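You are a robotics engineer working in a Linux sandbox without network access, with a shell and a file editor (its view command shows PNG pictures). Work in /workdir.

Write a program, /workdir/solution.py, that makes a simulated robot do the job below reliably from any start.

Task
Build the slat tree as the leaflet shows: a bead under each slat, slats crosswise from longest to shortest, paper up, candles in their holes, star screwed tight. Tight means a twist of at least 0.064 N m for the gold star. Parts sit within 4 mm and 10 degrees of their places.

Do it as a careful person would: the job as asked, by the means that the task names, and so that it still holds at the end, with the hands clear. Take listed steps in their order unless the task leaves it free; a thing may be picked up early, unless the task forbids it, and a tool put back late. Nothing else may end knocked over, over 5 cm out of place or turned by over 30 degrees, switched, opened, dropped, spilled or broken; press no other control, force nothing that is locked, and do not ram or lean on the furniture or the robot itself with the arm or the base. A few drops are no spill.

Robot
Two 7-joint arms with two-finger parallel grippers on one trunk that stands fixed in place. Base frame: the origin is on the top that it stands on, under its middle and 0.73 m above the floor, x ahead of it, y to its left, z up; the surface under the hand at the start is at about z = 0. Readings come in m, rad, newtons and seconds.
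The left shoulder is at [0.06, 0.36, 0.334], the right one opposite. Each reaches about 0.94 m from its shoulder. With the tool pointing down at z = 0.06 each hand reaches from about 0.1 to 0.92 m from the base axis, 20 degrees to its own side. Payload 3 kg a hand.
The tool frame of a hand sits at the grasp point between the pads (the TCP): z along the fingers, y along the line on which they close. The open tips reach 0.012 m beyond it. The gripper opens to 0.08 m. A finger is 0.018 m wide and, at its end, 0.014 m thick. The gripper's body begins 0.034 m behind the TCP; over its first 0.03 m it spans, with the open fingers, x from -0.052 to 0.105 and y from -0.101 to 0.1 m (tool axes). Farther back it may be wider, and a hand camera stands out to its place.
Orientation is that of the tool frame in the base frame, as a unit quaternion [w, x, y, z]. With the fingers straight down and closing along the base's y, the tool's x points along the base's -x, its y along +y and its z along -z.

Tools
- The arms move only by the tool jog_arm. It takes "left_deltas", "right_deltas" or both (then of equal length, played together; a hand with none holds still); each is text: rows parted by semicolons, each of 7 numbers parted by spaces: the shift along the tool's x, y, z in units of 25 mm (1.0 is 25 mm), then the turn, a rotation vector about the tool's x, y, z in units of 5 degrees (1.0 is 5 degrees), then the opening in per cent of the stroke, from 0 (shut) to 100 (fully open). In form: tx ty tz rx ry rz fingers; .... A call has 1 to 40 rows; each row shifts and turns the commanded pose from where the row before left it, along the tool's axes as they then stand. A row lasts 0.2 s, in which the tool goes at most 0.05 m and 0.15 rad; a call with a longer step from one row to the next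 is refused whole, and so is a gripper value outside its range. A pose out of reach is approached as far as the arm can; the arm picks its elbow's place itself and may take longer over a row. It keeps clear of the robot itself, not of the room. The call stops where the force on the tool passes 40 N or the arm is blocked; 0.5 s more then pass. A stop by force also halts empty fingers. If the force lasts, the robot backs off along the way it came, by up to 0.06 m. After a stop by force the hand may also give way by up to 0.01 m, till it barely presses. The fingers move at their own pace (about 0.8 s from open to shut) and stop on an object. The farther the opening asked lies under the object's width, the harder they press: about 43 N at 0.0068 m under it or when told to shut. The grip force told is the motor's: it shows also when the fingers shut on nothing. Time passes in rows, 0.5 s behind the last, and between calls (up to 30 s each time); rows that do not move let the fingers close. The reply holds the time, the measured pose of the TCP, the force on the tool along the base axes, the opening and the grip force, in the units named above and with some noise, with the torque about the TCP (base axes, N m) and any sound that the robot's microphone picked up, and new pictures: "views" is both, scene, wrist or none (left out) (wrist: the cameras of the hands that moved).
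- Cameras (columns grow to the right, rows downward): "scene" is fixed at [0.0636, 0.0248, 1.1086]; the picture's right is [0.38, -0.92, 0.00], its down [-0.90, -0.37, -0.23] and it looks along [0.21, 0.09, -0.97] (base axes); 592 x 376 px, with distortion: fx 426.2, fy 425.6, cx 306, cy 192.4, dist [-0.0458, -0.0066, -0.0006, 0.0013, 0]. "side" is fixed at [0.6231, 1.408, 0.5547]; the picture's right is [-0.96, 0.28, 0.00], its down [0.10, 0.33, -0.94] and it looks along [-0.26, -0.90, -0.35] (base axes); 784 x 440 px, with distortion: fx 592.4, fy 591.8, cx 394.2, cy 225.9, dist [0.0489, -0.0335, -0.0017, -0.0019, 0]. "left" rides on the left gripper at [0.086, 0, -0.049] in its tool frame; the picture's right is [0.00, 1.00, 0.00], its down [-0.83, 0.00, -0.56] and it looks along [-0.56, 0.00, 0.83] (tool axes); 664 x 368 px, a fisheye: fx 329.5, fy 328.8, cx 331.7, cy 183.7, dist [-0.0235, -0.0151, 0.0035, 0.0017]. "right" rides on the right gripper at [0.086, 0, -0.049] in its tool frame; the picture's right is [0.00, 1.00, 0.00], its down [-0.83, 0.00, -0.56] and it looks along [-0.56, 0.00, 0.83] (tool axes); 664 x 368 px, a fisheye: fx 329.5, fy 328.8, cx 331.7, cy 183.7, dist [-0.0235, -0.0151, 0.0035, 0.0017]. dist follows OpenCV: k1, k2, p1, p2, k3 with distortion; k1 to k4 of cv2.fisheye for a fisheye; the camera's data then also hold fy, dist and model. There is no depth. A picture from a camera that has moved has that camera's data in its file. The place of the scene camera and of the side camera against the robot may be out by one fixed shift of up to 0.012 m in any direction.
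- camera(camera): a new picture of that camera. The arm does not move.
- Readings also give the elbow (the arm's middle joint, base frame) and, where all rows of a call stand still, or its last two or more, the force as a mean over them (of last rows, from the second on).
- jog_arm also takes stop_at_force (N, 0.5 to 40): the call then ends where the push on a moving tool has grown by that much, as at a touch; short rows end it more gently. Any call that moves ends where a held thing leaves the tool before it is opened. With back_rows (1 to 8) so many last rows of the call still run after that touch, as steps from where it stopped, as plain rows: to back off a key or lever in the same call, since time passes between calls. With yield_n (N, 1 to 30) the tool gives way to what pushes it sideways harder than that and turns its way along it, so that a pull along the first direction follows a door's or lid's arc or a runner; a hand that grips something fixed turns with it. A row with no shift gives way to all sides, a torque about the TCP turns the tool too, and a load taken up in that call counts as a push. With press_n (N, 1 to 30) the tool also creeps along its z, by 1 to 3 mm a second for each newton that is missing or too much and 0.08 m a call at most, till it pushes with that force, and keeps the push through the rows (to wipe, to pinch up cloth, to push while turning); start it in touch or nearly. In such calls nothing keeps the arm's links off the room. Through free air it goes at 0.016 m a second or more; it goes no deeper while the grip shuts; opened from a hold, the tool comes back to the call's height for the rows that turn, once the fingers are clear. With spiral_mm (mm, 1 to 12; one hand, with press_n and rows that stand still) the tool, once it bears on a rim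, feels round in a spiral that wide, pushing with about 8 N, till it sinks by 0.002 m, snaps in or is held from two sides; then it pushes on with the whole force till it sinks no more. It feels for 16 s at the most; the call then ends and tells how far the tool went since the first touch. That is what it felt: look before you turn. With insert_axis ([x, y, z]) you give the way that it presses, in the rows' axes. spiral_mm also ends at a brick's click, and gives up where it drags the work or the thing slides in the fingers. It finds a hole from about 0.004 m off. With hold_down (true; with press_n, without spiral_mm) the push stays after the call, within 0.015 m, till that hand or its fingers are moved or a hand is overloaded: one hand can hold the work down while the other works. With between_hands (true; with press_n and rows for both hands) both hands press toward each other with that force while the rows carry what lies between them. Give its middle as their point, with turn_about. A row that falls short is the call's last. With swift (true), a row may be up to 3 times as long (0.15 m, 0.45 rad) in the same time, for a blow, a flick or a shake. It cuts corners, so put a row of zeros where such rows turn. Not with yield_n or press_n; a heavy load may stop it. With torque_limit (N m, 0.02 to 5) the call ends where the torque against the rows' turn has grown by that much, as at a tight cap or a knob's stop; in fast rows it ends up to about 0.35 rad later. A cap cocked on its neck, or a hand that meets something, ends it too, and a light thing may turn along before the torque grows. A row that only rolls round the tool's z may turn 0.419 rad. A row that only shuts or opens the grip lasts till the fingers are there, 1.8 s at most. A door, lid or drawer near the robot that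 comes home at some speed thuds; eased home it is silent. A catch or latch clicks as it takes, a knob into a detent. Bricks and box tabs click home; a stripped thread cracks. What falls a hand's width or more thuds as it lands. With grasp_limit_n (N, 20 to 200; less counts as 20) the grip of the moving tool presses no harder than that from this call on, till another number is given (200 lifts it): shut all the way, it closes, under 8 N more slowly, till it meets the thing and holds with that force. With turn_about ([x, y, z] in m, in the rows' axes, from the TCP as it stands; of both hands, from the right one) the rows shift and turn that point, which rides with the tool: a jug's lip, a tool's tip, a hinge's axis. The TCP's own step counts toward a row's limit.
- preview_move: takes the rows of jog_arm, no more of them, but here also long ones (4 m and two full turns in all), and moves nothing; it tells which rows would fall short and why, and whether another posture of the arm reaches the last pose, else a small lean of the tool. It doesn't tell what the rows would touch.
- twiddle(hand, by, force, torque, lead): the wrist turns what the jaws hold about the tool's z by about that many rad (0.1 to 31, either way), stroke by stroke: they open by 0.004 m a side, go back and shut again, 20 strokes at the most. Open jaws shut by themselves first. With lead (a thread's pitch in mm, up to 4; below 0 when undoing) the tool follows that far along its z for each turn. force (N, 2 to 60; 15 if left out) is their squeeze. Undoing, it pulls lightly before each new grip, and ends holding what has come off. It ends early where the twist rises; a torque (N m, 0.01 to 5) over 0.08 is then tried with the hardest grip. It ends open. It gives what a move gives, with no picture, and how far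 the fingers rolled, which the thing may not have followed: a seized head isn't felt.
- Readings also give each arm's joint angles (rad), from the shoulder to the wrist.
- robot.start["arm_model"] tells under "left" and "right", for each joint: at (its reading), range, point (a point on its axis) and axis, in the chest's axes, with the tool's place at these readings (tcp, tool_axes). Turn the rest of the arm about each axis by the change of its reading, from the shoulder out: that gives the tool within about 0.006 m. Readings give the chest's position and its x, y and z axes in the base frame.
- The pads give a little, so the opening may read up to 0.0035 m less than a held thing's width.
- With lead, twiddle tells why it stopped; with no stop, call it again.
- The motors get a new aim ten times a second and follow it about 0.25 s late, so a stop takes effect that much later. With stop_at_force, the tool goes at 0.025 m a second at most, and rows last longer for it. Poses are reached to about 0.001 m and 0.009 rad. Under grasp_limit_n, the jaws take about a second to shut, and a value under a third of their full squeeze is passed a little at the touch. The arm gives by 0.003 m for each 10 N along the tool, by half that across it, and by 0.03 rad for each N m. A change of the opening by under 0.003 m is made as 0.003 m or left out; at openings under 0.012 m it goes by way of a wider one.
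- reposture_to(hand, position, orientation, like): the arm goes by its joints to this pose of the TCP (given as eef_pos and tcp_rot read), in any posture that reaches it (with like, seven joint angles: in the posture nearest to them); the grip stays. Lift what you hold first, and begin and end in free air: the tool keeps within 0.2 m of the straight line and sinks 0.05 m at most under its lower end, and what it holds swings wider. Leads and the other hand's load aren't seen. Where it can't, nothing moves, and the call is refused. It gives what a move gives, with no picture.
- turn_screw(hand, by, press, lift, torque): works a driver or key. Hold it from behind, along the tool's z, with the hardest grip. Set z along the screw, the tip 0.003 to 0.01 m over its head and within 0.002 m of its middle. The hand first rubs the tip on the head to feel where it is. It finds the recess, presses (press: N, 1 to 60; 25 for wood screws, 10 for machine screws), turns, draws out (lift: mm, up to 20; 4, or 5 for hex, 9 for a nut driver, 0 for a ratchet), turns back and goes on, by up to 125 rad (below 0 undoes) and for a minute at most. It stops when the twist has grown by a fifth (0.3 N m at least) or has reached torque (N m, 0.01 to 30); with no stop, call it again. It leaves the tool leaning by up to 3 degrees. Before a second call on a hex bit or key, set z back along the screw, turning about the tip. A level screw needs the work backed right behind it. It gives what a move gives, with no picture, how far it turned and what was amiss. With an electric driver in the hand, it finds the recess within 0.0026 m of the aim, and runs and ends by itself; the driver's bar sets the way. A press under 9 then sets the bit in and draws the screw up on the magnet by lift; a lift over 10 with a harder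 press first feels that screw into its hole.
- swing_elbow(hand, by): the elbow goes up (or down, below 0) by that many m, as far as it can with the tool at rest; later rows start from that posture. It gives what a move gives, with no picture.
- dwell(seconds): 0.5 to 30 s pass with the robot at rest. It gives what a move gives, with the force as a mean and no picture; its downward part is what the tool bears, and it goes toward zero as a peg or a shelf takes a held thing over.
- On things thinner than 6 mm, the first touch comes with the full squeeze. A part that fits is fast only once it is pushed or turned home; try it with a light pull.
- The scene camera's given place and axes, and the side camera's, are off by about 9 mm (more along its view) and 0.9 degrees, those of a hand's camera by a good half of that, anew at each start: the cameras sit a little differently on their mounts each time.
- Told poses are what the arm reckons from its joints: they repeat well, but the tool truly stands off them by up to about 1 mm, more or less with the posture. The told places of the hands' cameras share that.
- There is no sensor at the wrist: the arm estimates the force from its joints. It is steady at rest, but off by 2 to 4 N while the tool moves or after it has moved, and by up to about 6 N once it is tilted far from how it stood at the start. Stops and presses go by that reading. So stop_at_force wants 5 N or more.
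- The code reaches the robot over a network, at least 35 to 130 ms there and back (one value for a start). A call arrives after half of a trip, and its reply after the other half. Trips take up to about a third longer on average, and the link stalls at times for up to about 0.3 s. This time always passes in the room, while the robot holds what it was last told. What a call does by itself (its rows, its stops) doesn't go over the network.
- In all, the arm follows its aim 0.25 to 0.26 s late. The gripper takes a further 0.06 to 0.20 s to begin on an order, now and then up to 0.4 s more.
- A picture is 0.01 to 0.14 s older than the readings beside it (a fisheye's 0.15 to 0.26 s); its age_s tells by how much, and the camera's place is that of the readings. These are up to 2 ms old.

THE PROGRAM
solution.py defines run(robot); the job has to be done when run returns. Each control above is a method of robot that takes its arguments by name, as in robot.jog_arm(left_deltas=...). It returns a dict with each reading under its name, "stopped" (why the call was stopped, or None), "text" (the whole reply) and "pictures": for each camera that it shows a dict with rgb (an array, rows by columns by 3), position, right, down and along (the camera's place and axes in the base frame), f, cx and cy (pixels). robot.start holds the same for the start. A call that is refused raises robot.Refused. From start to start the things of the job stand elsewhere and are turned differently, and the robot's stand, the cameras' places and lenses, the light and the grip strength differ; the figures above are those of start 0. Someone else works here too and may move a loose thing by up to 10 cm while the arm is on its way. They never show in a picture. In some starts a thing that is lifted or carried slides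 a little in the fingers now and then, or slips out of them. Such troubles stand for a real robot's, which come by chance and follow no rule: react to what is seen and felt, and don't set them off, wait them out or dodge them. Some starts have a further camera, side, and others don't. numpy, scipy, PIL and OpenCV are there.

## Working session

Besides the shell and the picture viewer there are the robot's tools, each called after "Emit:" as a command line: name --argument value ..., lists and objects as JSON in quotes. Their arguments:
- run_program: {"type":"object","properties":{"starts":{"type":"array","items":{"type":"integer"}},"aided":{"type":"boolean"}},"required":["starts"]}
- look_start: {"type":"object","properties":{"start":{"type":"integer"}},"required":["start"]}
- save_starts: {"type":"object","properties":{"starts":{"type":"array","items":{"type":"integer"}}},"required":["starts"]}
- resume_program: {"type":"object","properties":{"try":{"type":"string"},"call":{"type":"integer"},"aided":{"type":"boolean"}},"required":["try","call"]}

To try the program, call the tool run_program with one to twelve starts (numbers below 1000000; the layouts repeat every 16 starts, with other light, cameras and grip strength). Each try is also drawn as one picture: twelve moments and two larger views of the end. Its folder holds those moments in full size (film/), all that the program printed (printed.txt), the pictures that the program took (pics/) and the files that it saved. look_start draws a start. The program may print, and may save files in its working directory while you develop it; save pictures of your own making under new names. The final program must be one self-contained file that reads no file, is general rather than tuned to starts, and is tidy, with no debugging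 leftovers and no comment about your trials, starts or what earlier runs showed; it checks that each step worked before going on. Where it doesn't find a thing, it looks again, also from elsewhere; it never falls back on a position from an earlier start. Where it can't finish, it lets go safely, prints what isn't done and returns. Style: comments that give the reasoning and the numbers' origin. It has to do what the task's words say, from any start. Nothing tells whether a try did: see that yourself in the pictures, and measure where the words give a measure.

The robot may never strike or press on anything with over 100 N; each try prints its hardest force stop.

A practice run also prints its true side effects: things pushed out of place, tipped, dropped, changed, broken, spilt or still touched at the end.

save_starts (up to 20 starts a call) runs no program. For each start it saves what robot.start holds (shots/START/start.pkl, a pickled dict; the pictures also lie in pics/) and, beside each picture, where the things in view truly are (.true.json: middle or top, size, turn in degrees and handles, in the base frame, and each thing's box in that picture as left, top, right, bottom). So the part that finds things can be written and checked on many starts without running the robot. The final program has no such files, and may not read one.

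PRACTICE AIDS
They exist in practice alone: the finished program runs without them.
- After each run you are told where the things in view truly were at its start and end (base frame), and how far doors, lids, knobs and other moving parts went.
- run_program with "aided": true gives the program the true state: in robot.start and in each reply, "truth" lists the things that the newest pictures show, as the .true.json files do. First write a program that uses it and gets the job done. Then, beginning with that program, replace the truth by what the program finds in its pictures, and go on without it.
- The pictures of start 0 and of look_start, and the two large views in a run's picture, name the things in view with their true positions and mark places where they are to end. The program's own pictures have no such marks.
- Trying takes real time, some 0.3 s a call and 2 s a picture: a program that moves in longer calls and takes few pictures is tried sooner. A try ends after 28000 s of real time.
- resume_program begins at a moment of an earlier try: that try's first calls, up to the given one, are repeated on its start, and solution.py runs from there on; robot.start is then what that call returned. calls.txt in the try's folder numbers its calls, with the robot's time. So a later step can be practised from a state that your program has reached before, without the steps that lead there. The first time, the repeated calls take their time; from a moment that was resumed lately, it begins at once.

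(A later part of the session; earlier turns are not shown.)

```bash
cd /workdir && cat src/30_vision.py src/40_arm.py
```

```text
# ---------------------------------------------------------------------------------------------
# Pictures, and fitting the things' outlines to the edges in them
# ---------------------------------------------------------------------------------------------

# The materials' R, G and B as multiples of the work board's, measured in the hand cameras' pictures.
COLOURS = {"green": (0.43, 0.84, 0.68), "red": (1.03, 0.4, 0.47), "gold": (1.06, 0.98, 0.52),
           "wood": (1.2, 1.06, 0.88), **dict.fromkeys(("white", "wax", "wax on paper"), (1.59, 1.67, 1.88))}
# From a camera's told pose to its true one, and the colour in which it shows the board.
Camera = collections.namedtuple("Camera", "correction tint")


class View:
    """One picture of a hand camera. `mount` is its told pose; `blockers` is what of the robot may hide things."""

    def __init__(self, picture, camera, blockers):
        axes = np.array([picture["right"], picture["down"], picture["along"]]).T
        self.mount = pose(picture["position"], Rotation.from_matrix(axes).as_matrix())
        self.camera, self.blockers = camera, blockers
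        self.focal, self.centre = np.array([picture["f"], picture["fy"]]), np.array([picture["cx"], picture["cy"]])
        self.lens = np.r_[picture["dist"][::-1], 1]
        self.size = np.array(picture["rgb"].shape[1::-1])
        self.image = cv2.GaussianBlur(np.float32(picture["rgb"] / np.median(picture["rgb"][::4, ::4, 1])), (0, 0), 0.6)

    @property
    def pose(self):
        return self.mount @ self.camera.correction

    def read(self, pixels):
        """The colours at these pixels, with the board at about (1, 1, 1)."""
        flat = np.float32(pixels).reshape(-1, pixels.shape[-2], 2)
        colours = cv2.remap(self.image, flat, None, cv2.INTER_LINEAR, borderMode=cv2.BORDER_REPLICATE)
        return colours.reshape(*pixels.shape[:-1], 3) / self.camera.tint

    def project(self, points):
        T = self.pose
        local = (points - T[:3, 3]) @ T[:3, :3]
        out = norm(local[..., :2], axis=-1, keepdims=True) + 1e-12
        theta = np.minimum(np.arctan2(out, local[..., 2:]), 1.4)
        return self.centre + self.focal * local[..., :2] / out * theta * np.polyval(self.lens, theta ** 2)

    def shows(self, pixels):
        """Inside the picture and inside the fisheye's circle, which ends at about one focal length."""
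        inside = ((pixels > 2) & (pixels < self.size - 3)).all(-1)
        return inside & (norm((pixels - self.centre) / self.focal, axis=-1) < 0.97)


def contrasts(outline):
    """Two sets of weights on R, G and B whose sums fall where the outline's material ends; a third tells its hue.

    On white that is plain brightness; wax in the shade is no brighter than wood, but bluer, and it is redder than
    the green paper. Else the first sum is 0 on the material in any shade and below 0 on the board, so that a dark
    side face makes no edge against the top. The depth of the colour tells it from the black fingers, and under a
    sheen. A hole may be dark or show bare wood.
    """
    colour, nothing = unit(COLOURS[outline.colour]), np.zeros(3)
    shaded, depth = unit(colour * colour.sum() - 1), unit(colour - 0.95 * colour.mean())
    plain = {"wax": (-0.4, -1, 2), "wax on paper": (1.28, -1.51, 0.25), "white": colour / 1.5, "wood": shaded}
    if outline.colour in plain:
        return np.array([plain[outline.colour], nothing, nothing])
    white = unit(COLOURS["white"])
    hue = colour - (colour @ white) * white
    return np.array([(depth, colour / 2), (shaded, depth)][outline.kind != "hole"] + (hue / (hue @ hue),))


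Marks = collections.namedtuple("Marks", "points pixels normals slopes weights kinds total")


def marks(thing, view, others):
    """Points on the thing's outlines that should show as edges, with their normals (away from the material)."""
    eye = view.pose[:3, 3]
    parts, cones = [], []
    for outline in thing.outlines:
        loop = carry(thing.pose, outline.points)
        if outline.kind == "solid":
            local = (loop - eye) @ pointing(eye, unit(loop - eye).mean(0))[:3, :3]
            flat = np.float32(local[:, :2] / np.abs(local[:, 2:]))
            loop = loop[cv2.convexHull(flat[:, None], returnPoints=False)[:, 0]]
        sides = np.roll(loop, -1, axis=0) - loop
        facing = outline.kind == "solid" or unit(np.cross(sides[0], sides[1])) @ unit(eye - loop.mean(0)) > 0.2
        outward = unit(np.cross(loop - eye, sides))
        outward *= -np.sign(outward @ (loop.mean(0) - eye))[:, None]
        # One mark for every 3 px, but fewer on long sides, so that a slat's short ends count too.
        rays, distances = unit(loop - eye), norm(loop - eye, axis=1)
        arcs = 2 * np.arcsin(norm(rays - np.roll(rays, -1, axis=0), axis=1) / 2) + 1e-9
        counts = np.cumsum(np.r_[0, np.minimum(arcs * view.focal[0] / 3, np.maximum(arcs * view.focal[0] / 12, 20))])
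        index, shares = np.divmod(np.interp(np.arange(0.5, counts[-1] * facing), counts, np.arange(len(counts))), 1)
        index = index.astype(int)
        before = distances[index] * np.sin(shares * arcs[index])
        after = np.roll(distances, -1)[index] * np.sin((1 - shares) * arcs[index])
        shares = before / (before + after)  # even steps in the picture, by the law of sines
        hole = outline.kind == "hole"
        parts.append((loop[index] + shares[:, None] * sides[index], sides[index], outward[index] * (-1 if hole else 1),
                      np.tile(contrasts(outline), (len(index), 1, 1)),
                      np.full(len(index), "hole" if hole else outline.colour)))
        if not hole:
            cones.append((outward, norm(loop.mean(0) - eye), outline.colour))
    points, sides, outward, weights, kinds = (np.concatenate(column) for column in zip(*parts))

    # An edge doesn't show where something hides it, or where its own colour lies beside it.
    beside = points + outward * norm(points - eye, axis=1, keepdims=True) * 2 / view.focal[0] - eye
    keep = np.ones(len(points), bool)
    for planes, distance, colour in cones:
        covered = ((beside @ planes.T).max(axis=1) < 0) & (kinds != "hole")
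        keep &= ~(covered & ((kinds == colour) | (norm(points - eye, axis=1) > distance)))
    total = keep.sum()
    pixels = view.project(points)
    keep &= view.shows(pixels)
    others = [other for other in others if other is not thing]
    alike = [box for other in others if other.colour == thing.colour != "white" for box in other.body()]
    keep[keep] = ~hidden(eye, eye + 3 * beside[keep], alike)
    nearer = points + 0.003 * unit(eye - points)
    keep[keep] = ~hidden(eye, nearer[keep], view.blockers + [box for other in others for box in other.body()])

    points, pixels = points[keep], pixels[keep]
    slopes = (view.project(points[:, None] + 1e-5 * np.eye(3)) - pixels[:, None]) / 1e-5
    normals = unit(np.einsum("nij,ni->nj", slopes, sides[keep])[:, ::-1] * [1, -1])
    slopes = np.einsum("nij,nj->ni", slopes, normals)
    signs = np.sign((slopes * outward[keep]).sum(axis=1, keepdims=True))
    return Marks(points, pixels, normals * signs, slopes * signs, weights[keep], kinds[keep], total)


def edges(found, view, reach):
    """For each mark, how many px along its normal the material ends (nan if not within `reach`)."""
    if not len(found.points):
        return np.zeros(0)
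    blur = max(0.8, reach / 5)
    steps = np.arange(-int(2 * reach + 6 * blur + 4), int(2 * reach + 6 * blur + 4) + 1) / 2
    normals = found.normals[:, None]
    lines = found.pixels[:, None] + steps[:, None] * normals
    colours = np.mean([view.read(lines + along * normals[..., ::-1] * [1, -1]) for along in (-1, 0, 1)], axis=0)
    profiles = found.weights @ colours.transpose(0, 2, 1)
    profiles[:, 2] /= norm(colours, axis=-1) + 0.1  # the hue: 1 on the material, 0 on white
    inner, outer = (np.roll(profiles, side * int(2 * blur + 3), axis=-1) for side in (1, -1))
    # The slopes, scaled to the height of a step that the lens has blurred by about 1 px. Noise is about 0.02.
    drops = -ndimage.gaussian_filter1d(profiles[:, :2], 2 * blur, order=1, mode="nearest") * 5 * np.hypot(blur, 1.1)
    peaks = (drops > np.roll(drops, 1, axis=-1)) & (drops >= np.roll(drops, -1, axis=-1)) & (drops > 0.07)
    peaks[:, 0] &= inner[:, 0] > 0.55 * outer[:, 0]
    peaks[:, 1] &= (outer[:, 2] < 0.7 * inner[:, 2]) | (found.kinds == "hole")[:, None]
    peaks &= (((inner[:, 2] > 0.15) | (inner[:, 2] == 0)) & (np.abs(steps) <= reach) & view.shows(lines))[:, None]
    merits = peaks * np.sqrt(np.abs(drops)) * np.exp(-0.7 * (steps / reach) ** 2)
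    which, best = np.divmod(merits.reshape(len(lines), -1).argmax(axis=1), len(steps))
    a, b, c = (drops[np.arange(len(best)), which, np.clip(best + i, 0, len(steps) - 1)] for i in (-1, 0, 1))
    return np.where(peaks.any(axis=(1, 2)), steps[best] + 0.25 * (a - c) / (a - 2 * b + c - 1e-9), np.nan)


def paper(slat, view, solid):
    """Above 0 if the slat's face in the picture is patterned or plain as its pose has it, below 0 if it isn't.

    In red, the paper's white dots are 1.4 to 3 times as bright as its green; bare paint varies by under 1.2 times.
    """
    eye, end = view.pose[:3, 3], slat.length / 2 - (0.024 if slat.sockets else 0.004)
    facing = unit(carry(inv(slat.pose), eye))[2]
    face = itertools.product(np.outer((1, -1), np.arange(0.011, end, 0.002)).flat, np.linspace(-0.011, 0.011, 12))
    points = carry(slat.pose, [(x, y, 0.006 * np.sign(facing)) for x, y in face])
    points = points[view.shows(view.project(points)) & ~hidden(eye, points, view.blockers + solid)]
    if abs(facing) < 0.3 or len(points) < 150:
        return 0
    green, white = np.percentile(view.read(view.project(points))[:, 0], (60, 97))
    return np.clip(white / green - 1.27, -0.15, 0.15) * facing / norm(eye - slat.place)


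def leeway(sideways, height, tilt, yaw, T=np.eye(4)):
    """How far a pose may be off along and about T's x, y and z: standard deviations in mm and degrees."""
    shifts, turns = np.r_[np.broadcast_to(sideways, 2), height] / 1000, np.radians(np.r_[np.broadcast_to(tilt, 2), yaw])
    return block_diag(T[:3, :3] * shifts, T[:3, :3] * turns)


STANDING = leeway(20, 0.1, 0.1, 30)
UPRIGHT = leeway(3, 2, 2, 10)
LEANING = leeway(20, 6, 25, 30)
Match = collections.namedtuple("Match", "share seen whole")


def fit(groups, views, others=(), reach=10, mounts=()):
    """Moves groups (things, leeway) onto their edges, by robust Gauss-Newton over a narrowing search.

    A thing may be in several groups, and cameras are fitted too if `mounts` lists them as (camera, leeway).
    Edges may also lie about a third of a pixel in or out in each view, since blur lets the brighter side grow.
    """
    things = list({thing: None for group, _ in groups for thing in group})
    sigmas = block_diag(*(spread for _, spread in (*groups, *mounts)), 0.3 * np.eye(2 * len(views)))
    state, first_bias = np.zeros(len(sigmas)), 6 * (len(groups) + len(mounts))
    for span in (reach, reach, max(reach / 2, 3), max(reach / 4, 3), 2.5, 2):
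        rows, misses = [], []
        for thing, (v, view) in itertools.product(things, enumerate(views)):
            found = marks(thing, view, others)
            offsets = edges(found, view, span)
            good = np.isfinite(offsets)
            points, slopes, T = found.points[good], found.slopes[good], view.pose
            row = np.zeros((len(points), len(sigmas)))
            for g, (group, _) in enumerate(groups):
                if thing in group:
                    row[:, 6 * g:6 * g + 6] = np.c_[slopes, np.cross(points - group[0].place, slopes)]
            for c, (camera, _) in enumerate(mounts, len(groups)):
                if camera is view.camera:
                    moments = np.cross(points - T[:3, 3], slopes)
                    row[:, 6 * c:6 * c + 6] = -np.c_[slopes @ T[:3, :3], moments @ T[:3, :3]]
            bias = first_bias + 2 * v + (found.weights[good, 0].sum(axis=1) > 1)
            row[np.arange(len(points)), bias] = 1
            rows.append(row)
            misses.append(offsets[good] - state[bias])
        J, miss, step = np.concatenate(rows) @ sigmas, np.concatenate(misses), np.zeros(len(sigmas))
        for scale in (span, span / 2, span / 3, span / 3):
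            weighted = J.T / (1 + ((miss - J @ step) / scale) ** 2) ** 2 / max(1, span / 5) ** 2
            step = np.linalg.solve(weighted @ J + np.eye(len(step)), weighted @ miss - np.linalg.solve(sigmas, state))
        step = sigmas @ step
        state += step
        for g, (group, _) in enumerate(groups):
            pivot = pose(group[0].place)
            for thing in group:
                thing.pose = pivot @ twist(step[6 * g:6 * g + 6]) @ inv(pivot) @ thing.pose
        for c, (camera, _) in enumerate(mounts, len(groups)):
            camera.correction[:] = camera.correction @ twist(step[6 * c:6 * c + 6])


def match(things, views, others=()):
    """The share of the marks that have their edge within 1.2 px + 0.5 mm, and how many whole outlines' worth show.

    A thing's small features, a hole or a flame, tell it from tape and other look-alikes. So they count about
    as much as the rest, and `whole` tells whether they are in view.
    """
    hits, count, seen, whole = 0, 0, 0, True
    for thing in things:
        found = [marks(thing, view, others) for view in views]
        good = np.concatenate([np.abs(edges(some, view, 4)) < 1.2 + 0.0005 * norm(some.slopes, axis=1)
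                               for some, view in zip(found, views)])
        labels = np.concatenate([some.kinds for some in found])
        _, kinds, counts = np.unique(labels, return_inverse=True, return_counts=True)
        hits += len(good) * np.average(good, weights=1 / (counts[kinds] + 10)) if len(good) else 0
        count += len(good)
        seen += sum(len(some.points) / max(some.total, 1) for some in found) / len(things)
        whole &= (counts > 5).sum() == len({(outline.kind == "hole", outline.colour) for outline in thing.outlines})
    return Match(hits / (count + 2), seen, whole)


def sweep(thing, view, shifts):
    """The thing's pose after whichever of the shifts puts the most contrast across its outlines."""
    found = marks(thing, view, ())
    pixels = view.project(found.points + shifts[:, None])
    inside, outside = ((view.read(pixels + side * found.normals) * found.weights[:, 0]).sum(-1) for side in (-5, 5))
    return pose(shifts[np.argmax((np.clip(inside - outside, -0.5, 0.5) * view.shows(pixels)).sum(axis=1))]) @ thing.pose


class Plan:
    """A top view of the work area, made of several pictures, in which things are searched by their footprints."""
    cell = 0.0025

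    def __init__(self, views, leaflet, colour, height, known):
        self.corner = np.r_[-0.05, leaflet.place[1] - 0.7]
        x, y = np.meshgrid(*(self.corner[i] + self.cell * np.arange(count) for i, count in enumerate((310, 540))))
        points = np.dstack([x, y, np.full_like(x, height)])

        def hue(rgb):  # brightness counts little, since shade changes it
            logs = np.log(np.asarray(rgb) + 0.1)
            return logs - 0.8 * logs.mean(axis=-1, keepdims=True) - 0.2 * np.log(1.1)

        wanted, total, count = hue(COLOURS[colour]), 0, 0
        for view in views:
            pixels, eye, coarse = view.project(points), view.pose[:3, 3], points[2::5, 2::5]
            behind = hidden(eye, coarse.reshape(-1, 3), view.blockers + known).reshape(coarse.shape[:2])
            weight = view.shows(pixels) * ~behind.repeat(5, 0).repeat(5, 1) / ((points - eye) ** 2).sum(axis=-1)
            hues = hue(view.read(pixels))
            hues /= np.maximum(hues @ wanted / (wanted @ wanted), 1)[..., None]  # a deeper colour is as good
            total += weight * np.maximum(1 - norm(hues - wanted, axis=-1) / norm(wanted), 0)
            count += weight
        self.likeness = np.float32(total / (count + 0.1))

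    def search(self, thing, rest, count):
        """The best few places for the thing, lying as in `rest`: its colour inside the footprint and none around."""
        best, yaws = np.zeros_like(self.likeness), np.zeros_like(self.likeness)
        shapes = [carry(rest, outline.points) for outline in thing.outlines if outline.colour == thing.colour]
        half = int(norm(np.concatenate(shapes)[:, :2], axis=1).max() / self.cell) + 5
        for yaw in thing.yaws:
            inside = np.zeros((2 * half + 1, 2 * half + 1), np.float32)
            for shape in shapes:
                corners = (carry(turn("z", yaw), shape)[:, :2] / self.cell + half) * 16
                cv2.fillConvexPoly(inside, cv2.convexHull(np.int32(corners)), 1, shift=4)
            around = cv2.dilate(inside, np.ones((7, 7))) - inside
            kernel = inside / inside.sum() - around / around.sum()
            score = cv2.filter2D(self.likeness, -1, kernel, borderType=cv2.BORDER_CONSTANT)
            yaws[score > best] = yaw
            best = np.maximum(best, score)
        for _ in range(count):
            row, column = np.unravel_index(np.argmax(best), best.shape)
            if best[row, column] > 0.06:
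                yield shift(*self.corner + self.cell * np.array([column, row])) @ turn("z", yaws[row, column]) @ rest
            cv2.circle(best, (int(column), int(row)), 8, 0, -1)


# ---------------------------------------------------------------------------------------------
# The arms' kinematics and shape
# ---------------------------------------------------------------------------------------------

# The hand in its tool frame, from the data sheet and from pictures taken with the other hand:
# body, the box on its -x side, the camera's stalk and the camera on its +x side.
PALM = (block((-0.021, 0.021), (-0.101, 0.101), (-0.06, -0.034))
        + block((-0.032, 0.032), (-0.104, 0.102), (-0.13, -0.06))
        + block((-0.052, -0.02), (-0.017, 0.017), (-0.078, -0.041))
        + block((-0.04, 0.04), (-0.007, 0.007), (-0.007, 0.007), shift(0.06, 0, -0.072) @ turn("y", -24))
        + block((-0.016, 0.016), (-0.017, 0.017), (-0.028, 0.002), shift(0.086, 0, -0.049) @ turn("y", -34)))
SWEEP = drum(0.11, (-0.13, -0.034))  # what it passes through while the wrist rolls


def fingers(gap):
    solid = []
    for side in (-1, 1):
        solid += block((-0.009, 0.009), sorted((side * gap / 2, side * (gap / 2 + 0.014))), (-0.008, TIP))
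        solid += block((-0.011, 0.011), sorted((side * (gap / 2 + 0.004), side * (gap / 2 + 0.026))), (-0.034, -0.008))
    return solid


class Arm:
    """Joint axes from the robot's own model, with balls around the links."""

    def __init__(self, name, start):
        model = start["arm_model"][name]
        chest = pose(start["chest position"], np.array(start["chest axes"]).T)
        self.name = name
        self.zero = np.array(model["at"])
        self.low, self.high = np.array(model["range"]).T
        self.low[3] = 0.75  # the elbow is straight at 0.47; this keeps 7 mm of reach in hand
        self.points = carry(chest, model["point"])
        self.axes = unit(np.array(model["axis"]) @ chest[:3, :3].T)
        self.tool = chest @ pose(model["tcp"], Rotation.from_matrix(np.array(model["tool_axes"]).T).as_matrix())
        self.shoulder = self.points[1]
        self.sense = np.sign(self.axes[0, 2])  # the left arm counts its rolling joints the other way

        # Link sizes as the scene camera shows them. The forearm passes the wrist on one side.
        p, a, z = self.points, self.axes, self.tool[:3, 2]
        upper, fore = unit(p[2] - p[1]), a[4] * np.sign(a[4] @ (p[4] - p[3]))
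        balls = [(0, p[1] - d * UP, 0.058) for d in (0.1, 0.16)]
        balls += [(0, p[1] + d * a[1], 0.062) for d in (-0.07, 0, 0.07)]
        balls += [(0, p[1] - 0.075 * UP - 0.045 * self.sense * a[1], 0.058)]
        balls += [(1, p[1] + d * upper, 0.06) for d in (0.1, 0.17, 0.24, 0.3)]
        balls += [(3, p[3] + d * a[3], 0.06) for d in (-0.055, 0, 0.055)]
        balls += [(3, p[4] - d * fore, 0.06) for d in (0.33, 0.27, 0.21)]
        balls += [(4, p[4] - d * fore + 0.08 * self.sense * a[5], 0.04) for d in (0.15, 0.11, 0.06)]
        balls += [(4, p[4] + 0.07 * self.sense * a[5], 0.058), (5, p[4], 0.055)]
        balls += [(5, p[6] - d * z, 0.055) for d in (0.147, 0.087)] + [(6, p[6] - 0.032 * z, 0.05)]
        self.link, self.centres, self.radii = (np.array(column) for column in zip(*balls))
        at = pose(self.shoulder * [1, 1, 0])
        # The column, measured by touch: from 40 to 150 mm up it is wider than it looks.
        self.stand = (drum(0.072, (0, 0.04), at) + drum(0.089, (0.038, 0.15), at @ shift(0.011), boxes=8)
                      + block((-0.15, 0.0), (-0.095, 0.095), (0, 0.02), at)
                      + block((-0.15, 0.0), (-0.07, 0.07), (0, 0.13), at))

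    def links(self, q):
        """How each link has moved from where the model gives it: (postures, 7, 4, 4)."""
        steps = np.tile(np.eye(4), (len(q), 7, 1, 1))
        turns = ((q - self.zero)[:, :, None] * self.axes).reshape(-1, 3)
        steps[..., :3, :3] = Rotation.from_rotvec(turns).as_matrix().reshape(-1, 7, 3, 3)
        steps[..., :3, 3] = self.points - np.einsum("njab,jb->nja", steps[..., :3, :3], self.points)
        for j in range(1, 7):
            steps[:, j] = steps[:, j - 1] @ steps[:, j]
        return steps

    def tools(self, q):
        return self.links(q)[:, 6] @ self.tool

    def balls(self, q):
        links = self.links(q)[:, self.link]
        return np.einsum("nbij,bj->nbi", links[..., :3, :3], self.centres) + links[..., :3, 3]

    def strain(self, q):
        """A cost of postures, and its slope: near a joint's end, or with the elbow swung out."""
        over = np.maximum(0.35 - (self.high - q), 0) - np.maximum(0.35 - (q - self.low), 0)
        swing = np.array([0, 0, 0.25, 0, 0.1, 0, 0])
        return (8 * over ** 2 + swing * q ** 2).sum(-1), 16 * over + 2 * swing * q

    def solve(self, q, goals, rounds=40, ease=0.0):
        """Damped least squares from the postures q. With `ease` the elbow also seeks less strain."""
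        q = q.copy()
        for i in range(rounds + 1):
            links = self.links(q)
            tools = links[:, 6] @ self.tool
            miss = np.c_[goals[:, :3, 3] - tools[:, :3, 3],
                         0.3 * rotvec(goals[:, :3, :3] @ tools[:, :3, :3].transpose(0, 2, 1))]
            if i == rounds:
                return q, norm(miss, axis=1) < 0.001
            axes = np.einsum("njab,jb->nja", links[..., :3, :3], self.axes)
            points = np.einsum("njab,jb->nja", links[..., :3, :3], self.points) + links[..., :3, 3]
            J = np.concatenate([np.cross(axes, tools[:, None, :3, 3] - points), 0.3 * axes], axis=2)
            wish = -np.clip(ease * self.strain(q)[1], -0.15, 0.15) * (i < rounds - 6)
            rest = miss - np.einsum("nja,nj->na", J, wish)
            step = wish + (J @ np.linalg.solve(J.transpose(0, 2, 1) @ J + 1e-4 * np.eye(6), rest[..., None]))[..., 0]
            step /= np.maximum(1, np.abs(step).max(axis=1, keepdims=True) / 0.4)
            q = np.clip(q + step, self.low + 0.02, self.high - 0.02)

    def postures(self, goals, swings=(0.0,)):
        """Elbow-up postures for each goal: (goals, tries, 7), and which of them reach it."""
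        wrists = goals[:, :3, 3] - 0.2 * goals[:, :3, 2] - self.shoulder
        bearing = np.arctan2(wrists[:, 1], wrists[:, 0])
        yaw = np.arctan2(-goals[:, 0, 1], goals[:, 1, 1])
        roll = wrap(self.sense * (bearing - yaw) - (self.low[6] + self.high[6]) / 2, 2 * np.pi)
        seeds = np.tile([0, 0, 0, 2.3, 0, 0.85, 0], (len(goals), len(swings), 1)).astype(float)
        seeds[..., 0] = self.sense * bearing[:, None] - swings
        seeds[..., 2] = swings
        seeds[..., 6] = (roll + (self.low[6] + self.high[6]) / 2)[:, None]
        seeds = np.clip(seeds, self.low + 0.1, self.high - 0.1).reshape(-1, 7)
        q, reached = self.solve(seeds, np.repeat(goals, len(swings), axis=0), ease=0.15)
        return q.reshape(len(goals), -1, 7), reached.reshape(len(goals), -1)
```

```bash
cd /workdir && cat src/50_motion.py
```

```text
# ---------------------------------------------------------------------------------------------
# Moving a hand clear of everything known
# ---------------------------------------------------------------------------------------------

class Trouble(Exception):
    """A step didn't work. The job looks at things anew and tries it again."""


# The scene camera's pole stands between the arms, with a bracket that reaches forward.
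POLE = (drum(0.05, (0, 0.06)) + block((-0.03, 0.03), (-0.03, 0.03), (0, 1.1))
        + block((0, 0.065), (-0.035, 0.035), (0.05, 0.2)))
CAMERA = shift(0.086, 0, -0.049) @ turn("y", -34)  # in the tool frame; it looks along its z
SPARE = 0.013  # the fingers open this much wider than what they take or let go
Reach = collections.namedtuple("Reach", "cost index tool high posture")


class Hand:
    def __init__(self, name, scene):
        self.name, self.scene = name, scene
        self.arm = Arm(name, scene.robot.start)
        self.opening = 0.08
        self.load, self.grip, self.width = None, None, 0.0  # the thing held, its pose in the tool frame, its width
        self.camera = Camera(np.eye(4), np.array([1.08, 1, 0.84]))
        self.side = np.sign(self.arm.shoulder[1])
        self.bias, self.sightings = np.zeros(3), 0.1 * np.eye(6, 7)  # the TCP reading's error, and the equations for it
        self.failures = np.zeros((0, 7))  # postures from which a step went wrong
        self.bumps = np.zeros((0, 3))  # where the TCP was heading when the arm met something unknown
        # Where it waits while the other hand works: high up, and on the open side also swung out.
        rest = shift(-0.24, 0.74, 0.42) @ downward(128) if name == "left" else shift(0.4, -0.33, 0.54) @ downward()
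        self.rest = self.arm.postures(rest[None])[0][0, 0]

    @property
    def other(self):
        return next(hand for hand in self.scene.hands if hand is not self)

    @property
    def q(self):
        return np.array(self.scene.readings[f"{self.name}_joint angles"])

    @property
    def gap(self):
        return self.scene.readings[f"{self.name}_finger_gap"]

    @property
    def pose(self):
        rotation = Rotation.from_quat(np.roll(self.scene.readings[f"{self.name}_tcp_rot"], -1))
        return pose(self.scene.readings[f"{self.name}_eef_pos"] + self.bias, rotation.as_matrix())

    @property
    def roll(self):
        """Degrees that the wrist stands from the middle of its range, counted the way that tightens a screw."""
        sense = np.sign(self.arm.axes[6] @ self.arm.tool[:3, 2])
        return sense * np.degrees(self.q[6] - (self.arm.low[6] + self.arm.high[6]) / 2)

    @property
    def grasp(self):
        return Grasp(0, inv(self.grip), self.width)

    def front(self):
        """The fingers as they stand, with what they hold."""
        return fingers(self.gap) + (moved(self.grip, self.load.solid) if self.load else [])

    def shape(self):
        return moved(self.pose, PALM + self.front())

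    def reconcile(self, picture):
        """The TCP reads a steady millimetre off from where the camera's told place puts it.

        Least squares part that error, which is fixed in the room, from the mount's, which turns with the tool.
        """
        off = picture["position"] - carry(self.pose, CAMERA[:3, 3]) + self.bias
        self.sightings = np.r_[self.sightings, np.c_[np.eye(3), self.pose[:3, :3], off]]
        self.bias = np.linalg.lstsq(self.sightings[:, :6], self.sightings[:, 6], rcond=None)[0][:3]

    def view(self, picture):
        blockers = POLE + moved(self.pose, fingers(self.gap)) + moved(self.other.pose, PALM + fingers(self.other.gap))
        for hand in self.scene.hands:
            links = zip(hand.arm.balls(hand.q[None])[0], hand.arm.radii, hand.arm.link)
            blockers += hand.arm.stand + [(pose(centre), np.full(3, 0.9 * radius)) for centre, radius, link in links
                                          if hand is not self or link < 4]
        return View(picture, self.camera, blockers)

    def look(self):
        """A picture may be 0.26 s old, so the hand rests first."""
        self.scene.call("dwell", seconds=0.5)
        picture = self.scene.robot.camera(camera=self.name)["pictures"][self.name]
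        self.reconcile(picture)
        return self.view(picture)

    def look_at(self, target, distance, yaw, lean, avoid=()):
        """A picture of the target from about that side, or None if the arm can't get there."""
        changes = list(itertools.product((0, 20, -20, 40, -40), (0, 10, -10)))
        cameras = [downward(yaw + a, lean + b) @ CAMERA for a, b in changes]
        tools = np.array([pose(target - distance * T[:3, 2], T[:3, :3]) @ inv(CAMERA) for T in cameras])
        solid = self.scene.obstacles() + self.other.shape() + list(avoid)
        costs = [abs(a) / 20 + abs(b) / 10 for a, b in changes]
        reach = next(self.reaches(tools, costs, self.front(), STILL, solid, self.other.q), None)
        if not reach or not self.travel(reach.posture):
            return None
        view = self.look()
        view.blockers += moved(self.pose, self.front())
        return view

    # ----- clearances -----

    def hand_gaps(self, tools, front, solid):
        """The palm keeps 3 mm more than the fingers, as small turns move its ends farther.

        The robot itself stops the hand some 15 mm from a column.
        """
        return np.min([solid_gaps(tools, PALM, solid + self.scene.ground()) - 0.003, solid_gaps(tools, front, solid),
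                       solid_gaps(tools, PALM + front, self.scene.stands(), far=0.055) - 0.013], axis=0)

    def arm_gaps(self, q, front, solid, partner):
        """Room of the links, and of the hand from both arms. Links keep 10 mm more, for the elbow's play.

        The robot itself stops some 25 mm from the other arm's shoulder and upper arm.
        """
        arm, other = self.arm, self.other.arm
        balls, tools, outer = arm.balls(q), arm.tools(q), arm.link >= 4
        solid = solid + self.scene.ground() + other.stand + moved(other.tools(partner[None])[0], PALM)
        gaps = [ball_gaps(balls[:, arm.link > 0], arm.radii[arm.link > 0], solid) - 0.01,
                ball_gaps(balls[:, outer], arm.radii[outer], arm.stand) - 0.01]
        others = np.broadcast_to(other.balls(partner[None]), balls.shape)
        for own, centres, radii in ((outer, balls[:, arm.link < 2], arm.radii[arm.link < 2]),
                                    (arm.link > 0, others, other.radii + 0.03 * (other.link < 2))):
            between = norm(balls[:, own, None] - centres[:, None], axis=-1) - arm.radii[own, None] - radii
            local = np.einsum("nbi,nij->nbj", centres - tools[:, None, :3, 3], tools[:, :3, :3])
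            gaps += [between.min(axis=(1, 2)) - 0.01, ball_gaps(local, radii, PALM + front) - 0.01]
        return np.min(gaps, axis=0)

    def reaches(self, tools, costs, front, rise, solid, partner=None):
        """Ways to stand at one of `tools` and move straight by `rise` from there, roughly best first."""
        partner = self.other.rest if partner is None else partner
        costs, shares, swings = np.array(costs), (0, 0.15, 0.35, 0.65, 1), (0.0, 0.7, -0.7, 1.4, -1.4)
        lines = np.repeat(tools[None], len(shares), axis=0)
        lines[..., :3, 3] += np.reshape(shares, (-1, 1, 1)) * rise
        left = np.nonzero(solid_gaps(tools, front, self.scene.ground(), far=0.002) > 0.0005)[0]
        left, found = left[np.argsort(costs[left], kind="stable")], []
        for first in range(0, len(left), 48):
            batch = left[first:first + 48]
            while found and found[0].cost < costs[batch[0]] + 6:  # an easy way costs about 3 more than its tool pose
                yield found.pop(0)
            room = np.ones(len(batch))
            for line in lines:
                room = np.minimum(room, self.hand_gaps(line[batch], front, solid))
                batch, room = batch[room > 0.001], room[room > 0.001]
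            if not len(batch):
                continue
            q, good = self.arm.postures(tools[batch], swings)
            solved = np.nonzero(good)[0]
            q, index, room = q[good], batch[solved], room[solved]
            if not len(q):
                continue
            cost = costs[index] + 0.012 / (room + 0.002) + self.arm.strain(q)[0]
            room = self.arm_gaps(q, front, solid, partner)
            for line in lines[2::2]:
                q, good = self.arm.solve(q, line[index], rounds=8)
                room = np.minimum(room, np.where(good, self.arm_gaps(q, front, solid, partner), -1))
            cost += 0.03 / (np.abs(room) + 0.01) + self.arm.strain(q)[0] + 0.15 * np.abs(q - self.q).max(axis=1)
            failures = (np.abs(q[:, None] - self.failures).max(axis=-1) < 0.3).sum(axis=1)
            found += [Reach(cost[i] + 4 * failures[i], index[i], tools[index[i]], lines[-1, index[i]], q[i])
                      for i in np.nonzero((room > 0) & (failures < 3))[0]]
            found.sort(key=lambda reach: reach.cost)
        yield from found

    def over(self, point, rise=0.0):
        """The best way to stand straight over a point with room for the wrist to roll, or None."""
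        tools = np.array([pose(point) @ downward(yaw) for yaw in range(0, 360, 90)])
        return next(self.reaches(tools, np.zeros(4), SWEEP, rise * UP, self.scene.obstacles(self.scene.tree())), None)

    def roomiest(self, steps):
        """Of some short steps in the tool's axes, the one that leaves the arm the most room."""
        q, good = self.arm.solve(np.array([self.q] * len(steps)), self.pose @ steps)
        return steps[np.argmax(good + self.path_gaps(q) - 0.01 * self.arm.strain(q)[0])]

    def failed(self, posture, text):
        """The trouble to raise. Other postures are then preferred, so that the next try goes differently."""
        self.failures = np.r_[self.failures, [posture]]
        return Trouble(text)

    # ----- long moves, by the joints -----

    def path_gaps(self, q):
        front, solid, tools = self.front(), self.scene.obstacles(), self.arm.tools(q)
        solid = solid + self.other.shape()
        return np.min([self.hand_gaps(tools, front, solid), self.arm_gaps(q, front, solid, self.other.q),
                       solid_gaps(tools, front, self.scene.ground()),
                       norm(tools[:, None, :3, 3] - self.bumps, axis=-1).min(axis=1, initial=1) - 0.08], axis=0)

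    def route(self, goal, margin, detours, banned):
        """The quickest chain of joint-space lines that keeps the margin, by raised postures and random detours."""
        ends = np.array([self.q, goal])
        tools = self.arm.tools(ends)
        seeds, vias, random = [], [], np.random.default_rng(detours)
        for q, tool in zip(ends, tools):
            outward = unit((tool[:3, 3] - self.arm.shoulder) * [1, 1, 0])
            for height, out in itertools.product((0.0, 0.2, 0.31, 0.38), (0, 0.1, -0.1)):
                seeds.append(q)
                vias.append(pose(out * outward + UP * max(height - tool[2, 3], 0.02)) @ tool)
        for share in random.uniform(-0.5, 1.5, detours).clip(0, 1):
            seeds.append(ends[0] + share * (ends[1] - ends[0]))
            away = random.normal(size=3) * random.choice((0.03, 0.08, 0.15))
            vias.append(shift(*away[:2], abs(away[2])) @ self.arm.tools(seeds[-1][None])[0])
        eases = 0.15 * (np.arange(len(vias)) % 2)[:, None]
        vias, good = self.arm.solve(np.array(seeds), np.array(vias), rounds=15, ease=eases)
        between = np.linspace(*ends, 7)
        # High up, near and far, on bearings between the ends', with their rolls or one between.
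        middle = np.array([(q[0] + q[2], raised, 0, bent, 0, wrist, roll)
                           for q in between for roll in (q[6], *ends[:, 6])
                           for raised, bent, wrist in ((-0.24, 2.11, 1.27), (-0.69, 2.53, 1.3))])
        nodes = np.concatenate([ends, vias[good], np.clip(middle, self.arm.low + 0.1, self.arm.high - 0.1)])
        room = self.path_gaps(nodes)

        def needed(points):  # less near the two ends, which may well lie close to things
            away = norm(points[:, None] - tools[:, :3, 3], axis=-1)
            return np.minimum(margin, (room[:2] - 0.004 + 3 * margin * away).min(axis=1))

        def free(a, b):
            q = np.linspace(a, b, 4 + int(np.abs(b - a).max() / 0.04))
            points = self.arm.tools(q)[:, :3, 3]
            straight = np.linspace(points[0], points[-1], len(q))
            return (norm(points - straight, axis=1).max() < 0.16 and points[:, 2].min() > straight[:, 2].min() - 0.03
                    and (self.path_gaps(q) >= needed(points)).all())

        nodes = nodes[room >= needed(self.arm.tools(nodes)[:, :3, 3])]
        times = 0.8 + 1.4 * np.abs(nodes[:, None] - nodes).max(axis=-1)  # seconds that reposture_to takes
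        for refused in banned:
            alike = np.abs(nodes - refused).max(axis=1) < 0.05
            times[0, alike] = times[alike, 0] = np.inf
        checked = set()
        while True:
            before = csgraph.dijkstra(times, indices=1, return_predecessors=True, directed=False)[1]
            if before[0] < 0:
                return None
            chain = [0]
            while chain[-1] != 1:
                chain.append(before[chain[-1]])
            for a, b in zip(chain, chain[1:]):
                if (a, b) not in checked and not free(nodes[a], nodes[b]):
                    times[a, b] = times[b, a] = np.inf
                    break
                checked.add((a, b))
            else:
                return nodes[chain[1:]]

    def reposture(self, q):
        tool = self.arm.tools(q[None])[0]
        stopped = self.scene.call("reposture_to", hand=self.name, position=tool[:3, 3].tolist(), like=q.tolist(),
                                  orientation=np.roll(Rotation.from_matrix(tool[:3, :3]).as_quat(), 1).tolist())
        self.follow()
        if stopped:
            at = self.pose[:3, 3]
            self.bumps = np.r_[self.bumps, [at + 0.03 * unit(tool[:3, 3] - at)]]
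            raise Trouble(f"the {self.name} arm was stopped on its way: {stopped}")

    def edge_toward(self, q):
        """Goes up to 0.2 rad of the way to a posture by rows, which need less room than reposture_to asks for."""
        share = min(0.2 / np.abs(q - self.q).max(), 1)
        line = self.arm.tools(np.linspace(self.q, self.q + share * (q - self.q), 4))
        self.move(*(self.pose @ inv(line[0]) @ line[1:]), stop_at_force=15)

    def travel(self, goal):
        """Goes to a posture, and tells whether there was a free way. What the robot refuses is tried another way."""
        banned = []
        for attempt in range(12):
            if np.abs(goal - self.q).max() < 0.003:
                return True
            efforts = ((0.035, 0), (0.02, 0), (0.015, 40), (0.008, 100), (0.006, 400))  # margins and detours
            routes = (self.route(goal, *effort, banned) for effort in efforts)
            chain = next((chain for chain in routes if chain is not None), None)
            if chain is None:
                break
            try:
                for q in chain:
                    self.reposture(q)
                return True
            except self.scene.robot.Refused:
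                banned.append(q)
                if attempt % 4 == 3:
                    self.edge_toward(q)
                    banned = []
        self.failures = np.r_[self.failures, [goal]]
        return False

    def go(self, goal):
        if not self.travel(goal):
            raise Trouble(f"no free way for the {self.name} arm")

    def park(self):
        """If the other hand bars the way, that one goes first."""
        if np.abs(self.q - self.rest).max() > 0.15 and not self.travel(self.rest):
            self.other.go(self.other.rest)
            self.go(self.rest)

    # ----- short moves, in straight lines -----

    def rows(self, goals, step, degrees):
        rows, at = [], self.pose
        for goal in goals:
            start, count = at, int(max(np.divide(apart(at, goal), (step, degrees)))) + 1
            for share in np.arange(1, count + 1) / count:
                local = inv(at) @ blend(start, goal, share)
                rows.append([*local[:3, 3] / 0.025, *np.degrees(rotvec(local)) / 5])
                at = at @ local
        percent = 100 * self.opening / 0.08
        return "; ".join(" ".join(f"{value:.5f}" for value in [*row, percent]) for row in rows or [[0] * 6])

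    def move(self, *goals, step=0.015, degrees=8, **options):
        """Straight through the goals, so far in each row. With options that end it at a touch, tells if they did."""
        deltas = {f"{self.name}_deltas": self.rows(goals, step, degrees)}
        stopped = self.scene.call("jog_arm", views="none", **deltas, **options)
        self.follow()
        if goals and not options and (stopped or apart(self.pose, goals[-1])[0] > 0.005):
            raise self.failed(self.q, f"the {self.name} hand fell short: {stopped or 'out of reach'}")
        return stopped

    def spin(self, by, axis, rate=8, **options):
        """Rolls by so many degrees, `rate` in a row, about the upright line through the point `axis`."""
        pivot, tool = pose(axis), self.pose
        turns = np.linspace(0, by, int(abs(by) / rate) + 2)[1:]
        if "press_n" in options:  # a push takes about a second to build up
            turns = np.r_[np.zeros(4), turns]
        return self.move(*(pivot @ turn("z", -a) @ inv(pivot) @ tool for a in turns), degrees=rate + 0.1, **options)

    def set_fingers(self, opening):
        if opening != self.opening:
            self.opening = opening
            self.move()

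    def follow(self):
        """What the hand holds goes with it, unless it has left the fingers."""
        if self.load:
            self.load.pose = self.pose @ self.grip
            if self.gap < 0.004 or "left the tool" in (self.scene.readings["stopped"] or ""):
                lost, self.load.pose, self.load = self.load, None, None
                raise Trouble(f"the {lost.name} slipped out of the fingers")

    def take(self, thing, grasp):
        """Shuts the fingers, and tells by their gap whether they have it; the pads give by up to 3.5 mm."""
        self.set_fingers(0.0)
        if not grasp.width - 0.004 < self.gap < grasp.width + 0.002:
            self.set_fingers(grasp.width + SPARE)
            return False
        off = inv(self.pose) @ thing.pose @ grasp.tool
        centred = twist(np.r_[off[:3, 3], rotvec(off)] * [1, 0, 1, 0, 1, 0])  # the pads square it between them
        self.load, self.grip, self.width = thing, centred @ inv(grasp.tool), grasp.width
        return True

    def lift(self, high):
        """Toward `high`, as far as what the hand holds stays clear of the arm's column."""
        line = np.array([blend(self.pose, high, share) for share in np.linspace(0.2, 1, 9)])
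        clear = np.minimum.accumulate(solid_gaps(line, self.front(), self.arm.stand) > 0.008)
        self.move(line[max(clear.sum() - 1, 0)])

    def release(self, spare=SPARE):
        self.load = None
        self.set_fingers(self.width + spare)

    def let_go(self, rise, spare=SPARE):
        if self.load:
            self.release(spare)
        self.move(shift(z=rise) @ self.pose, stop_at_force=20)  # if it falls short, the next long move finds a way out
```

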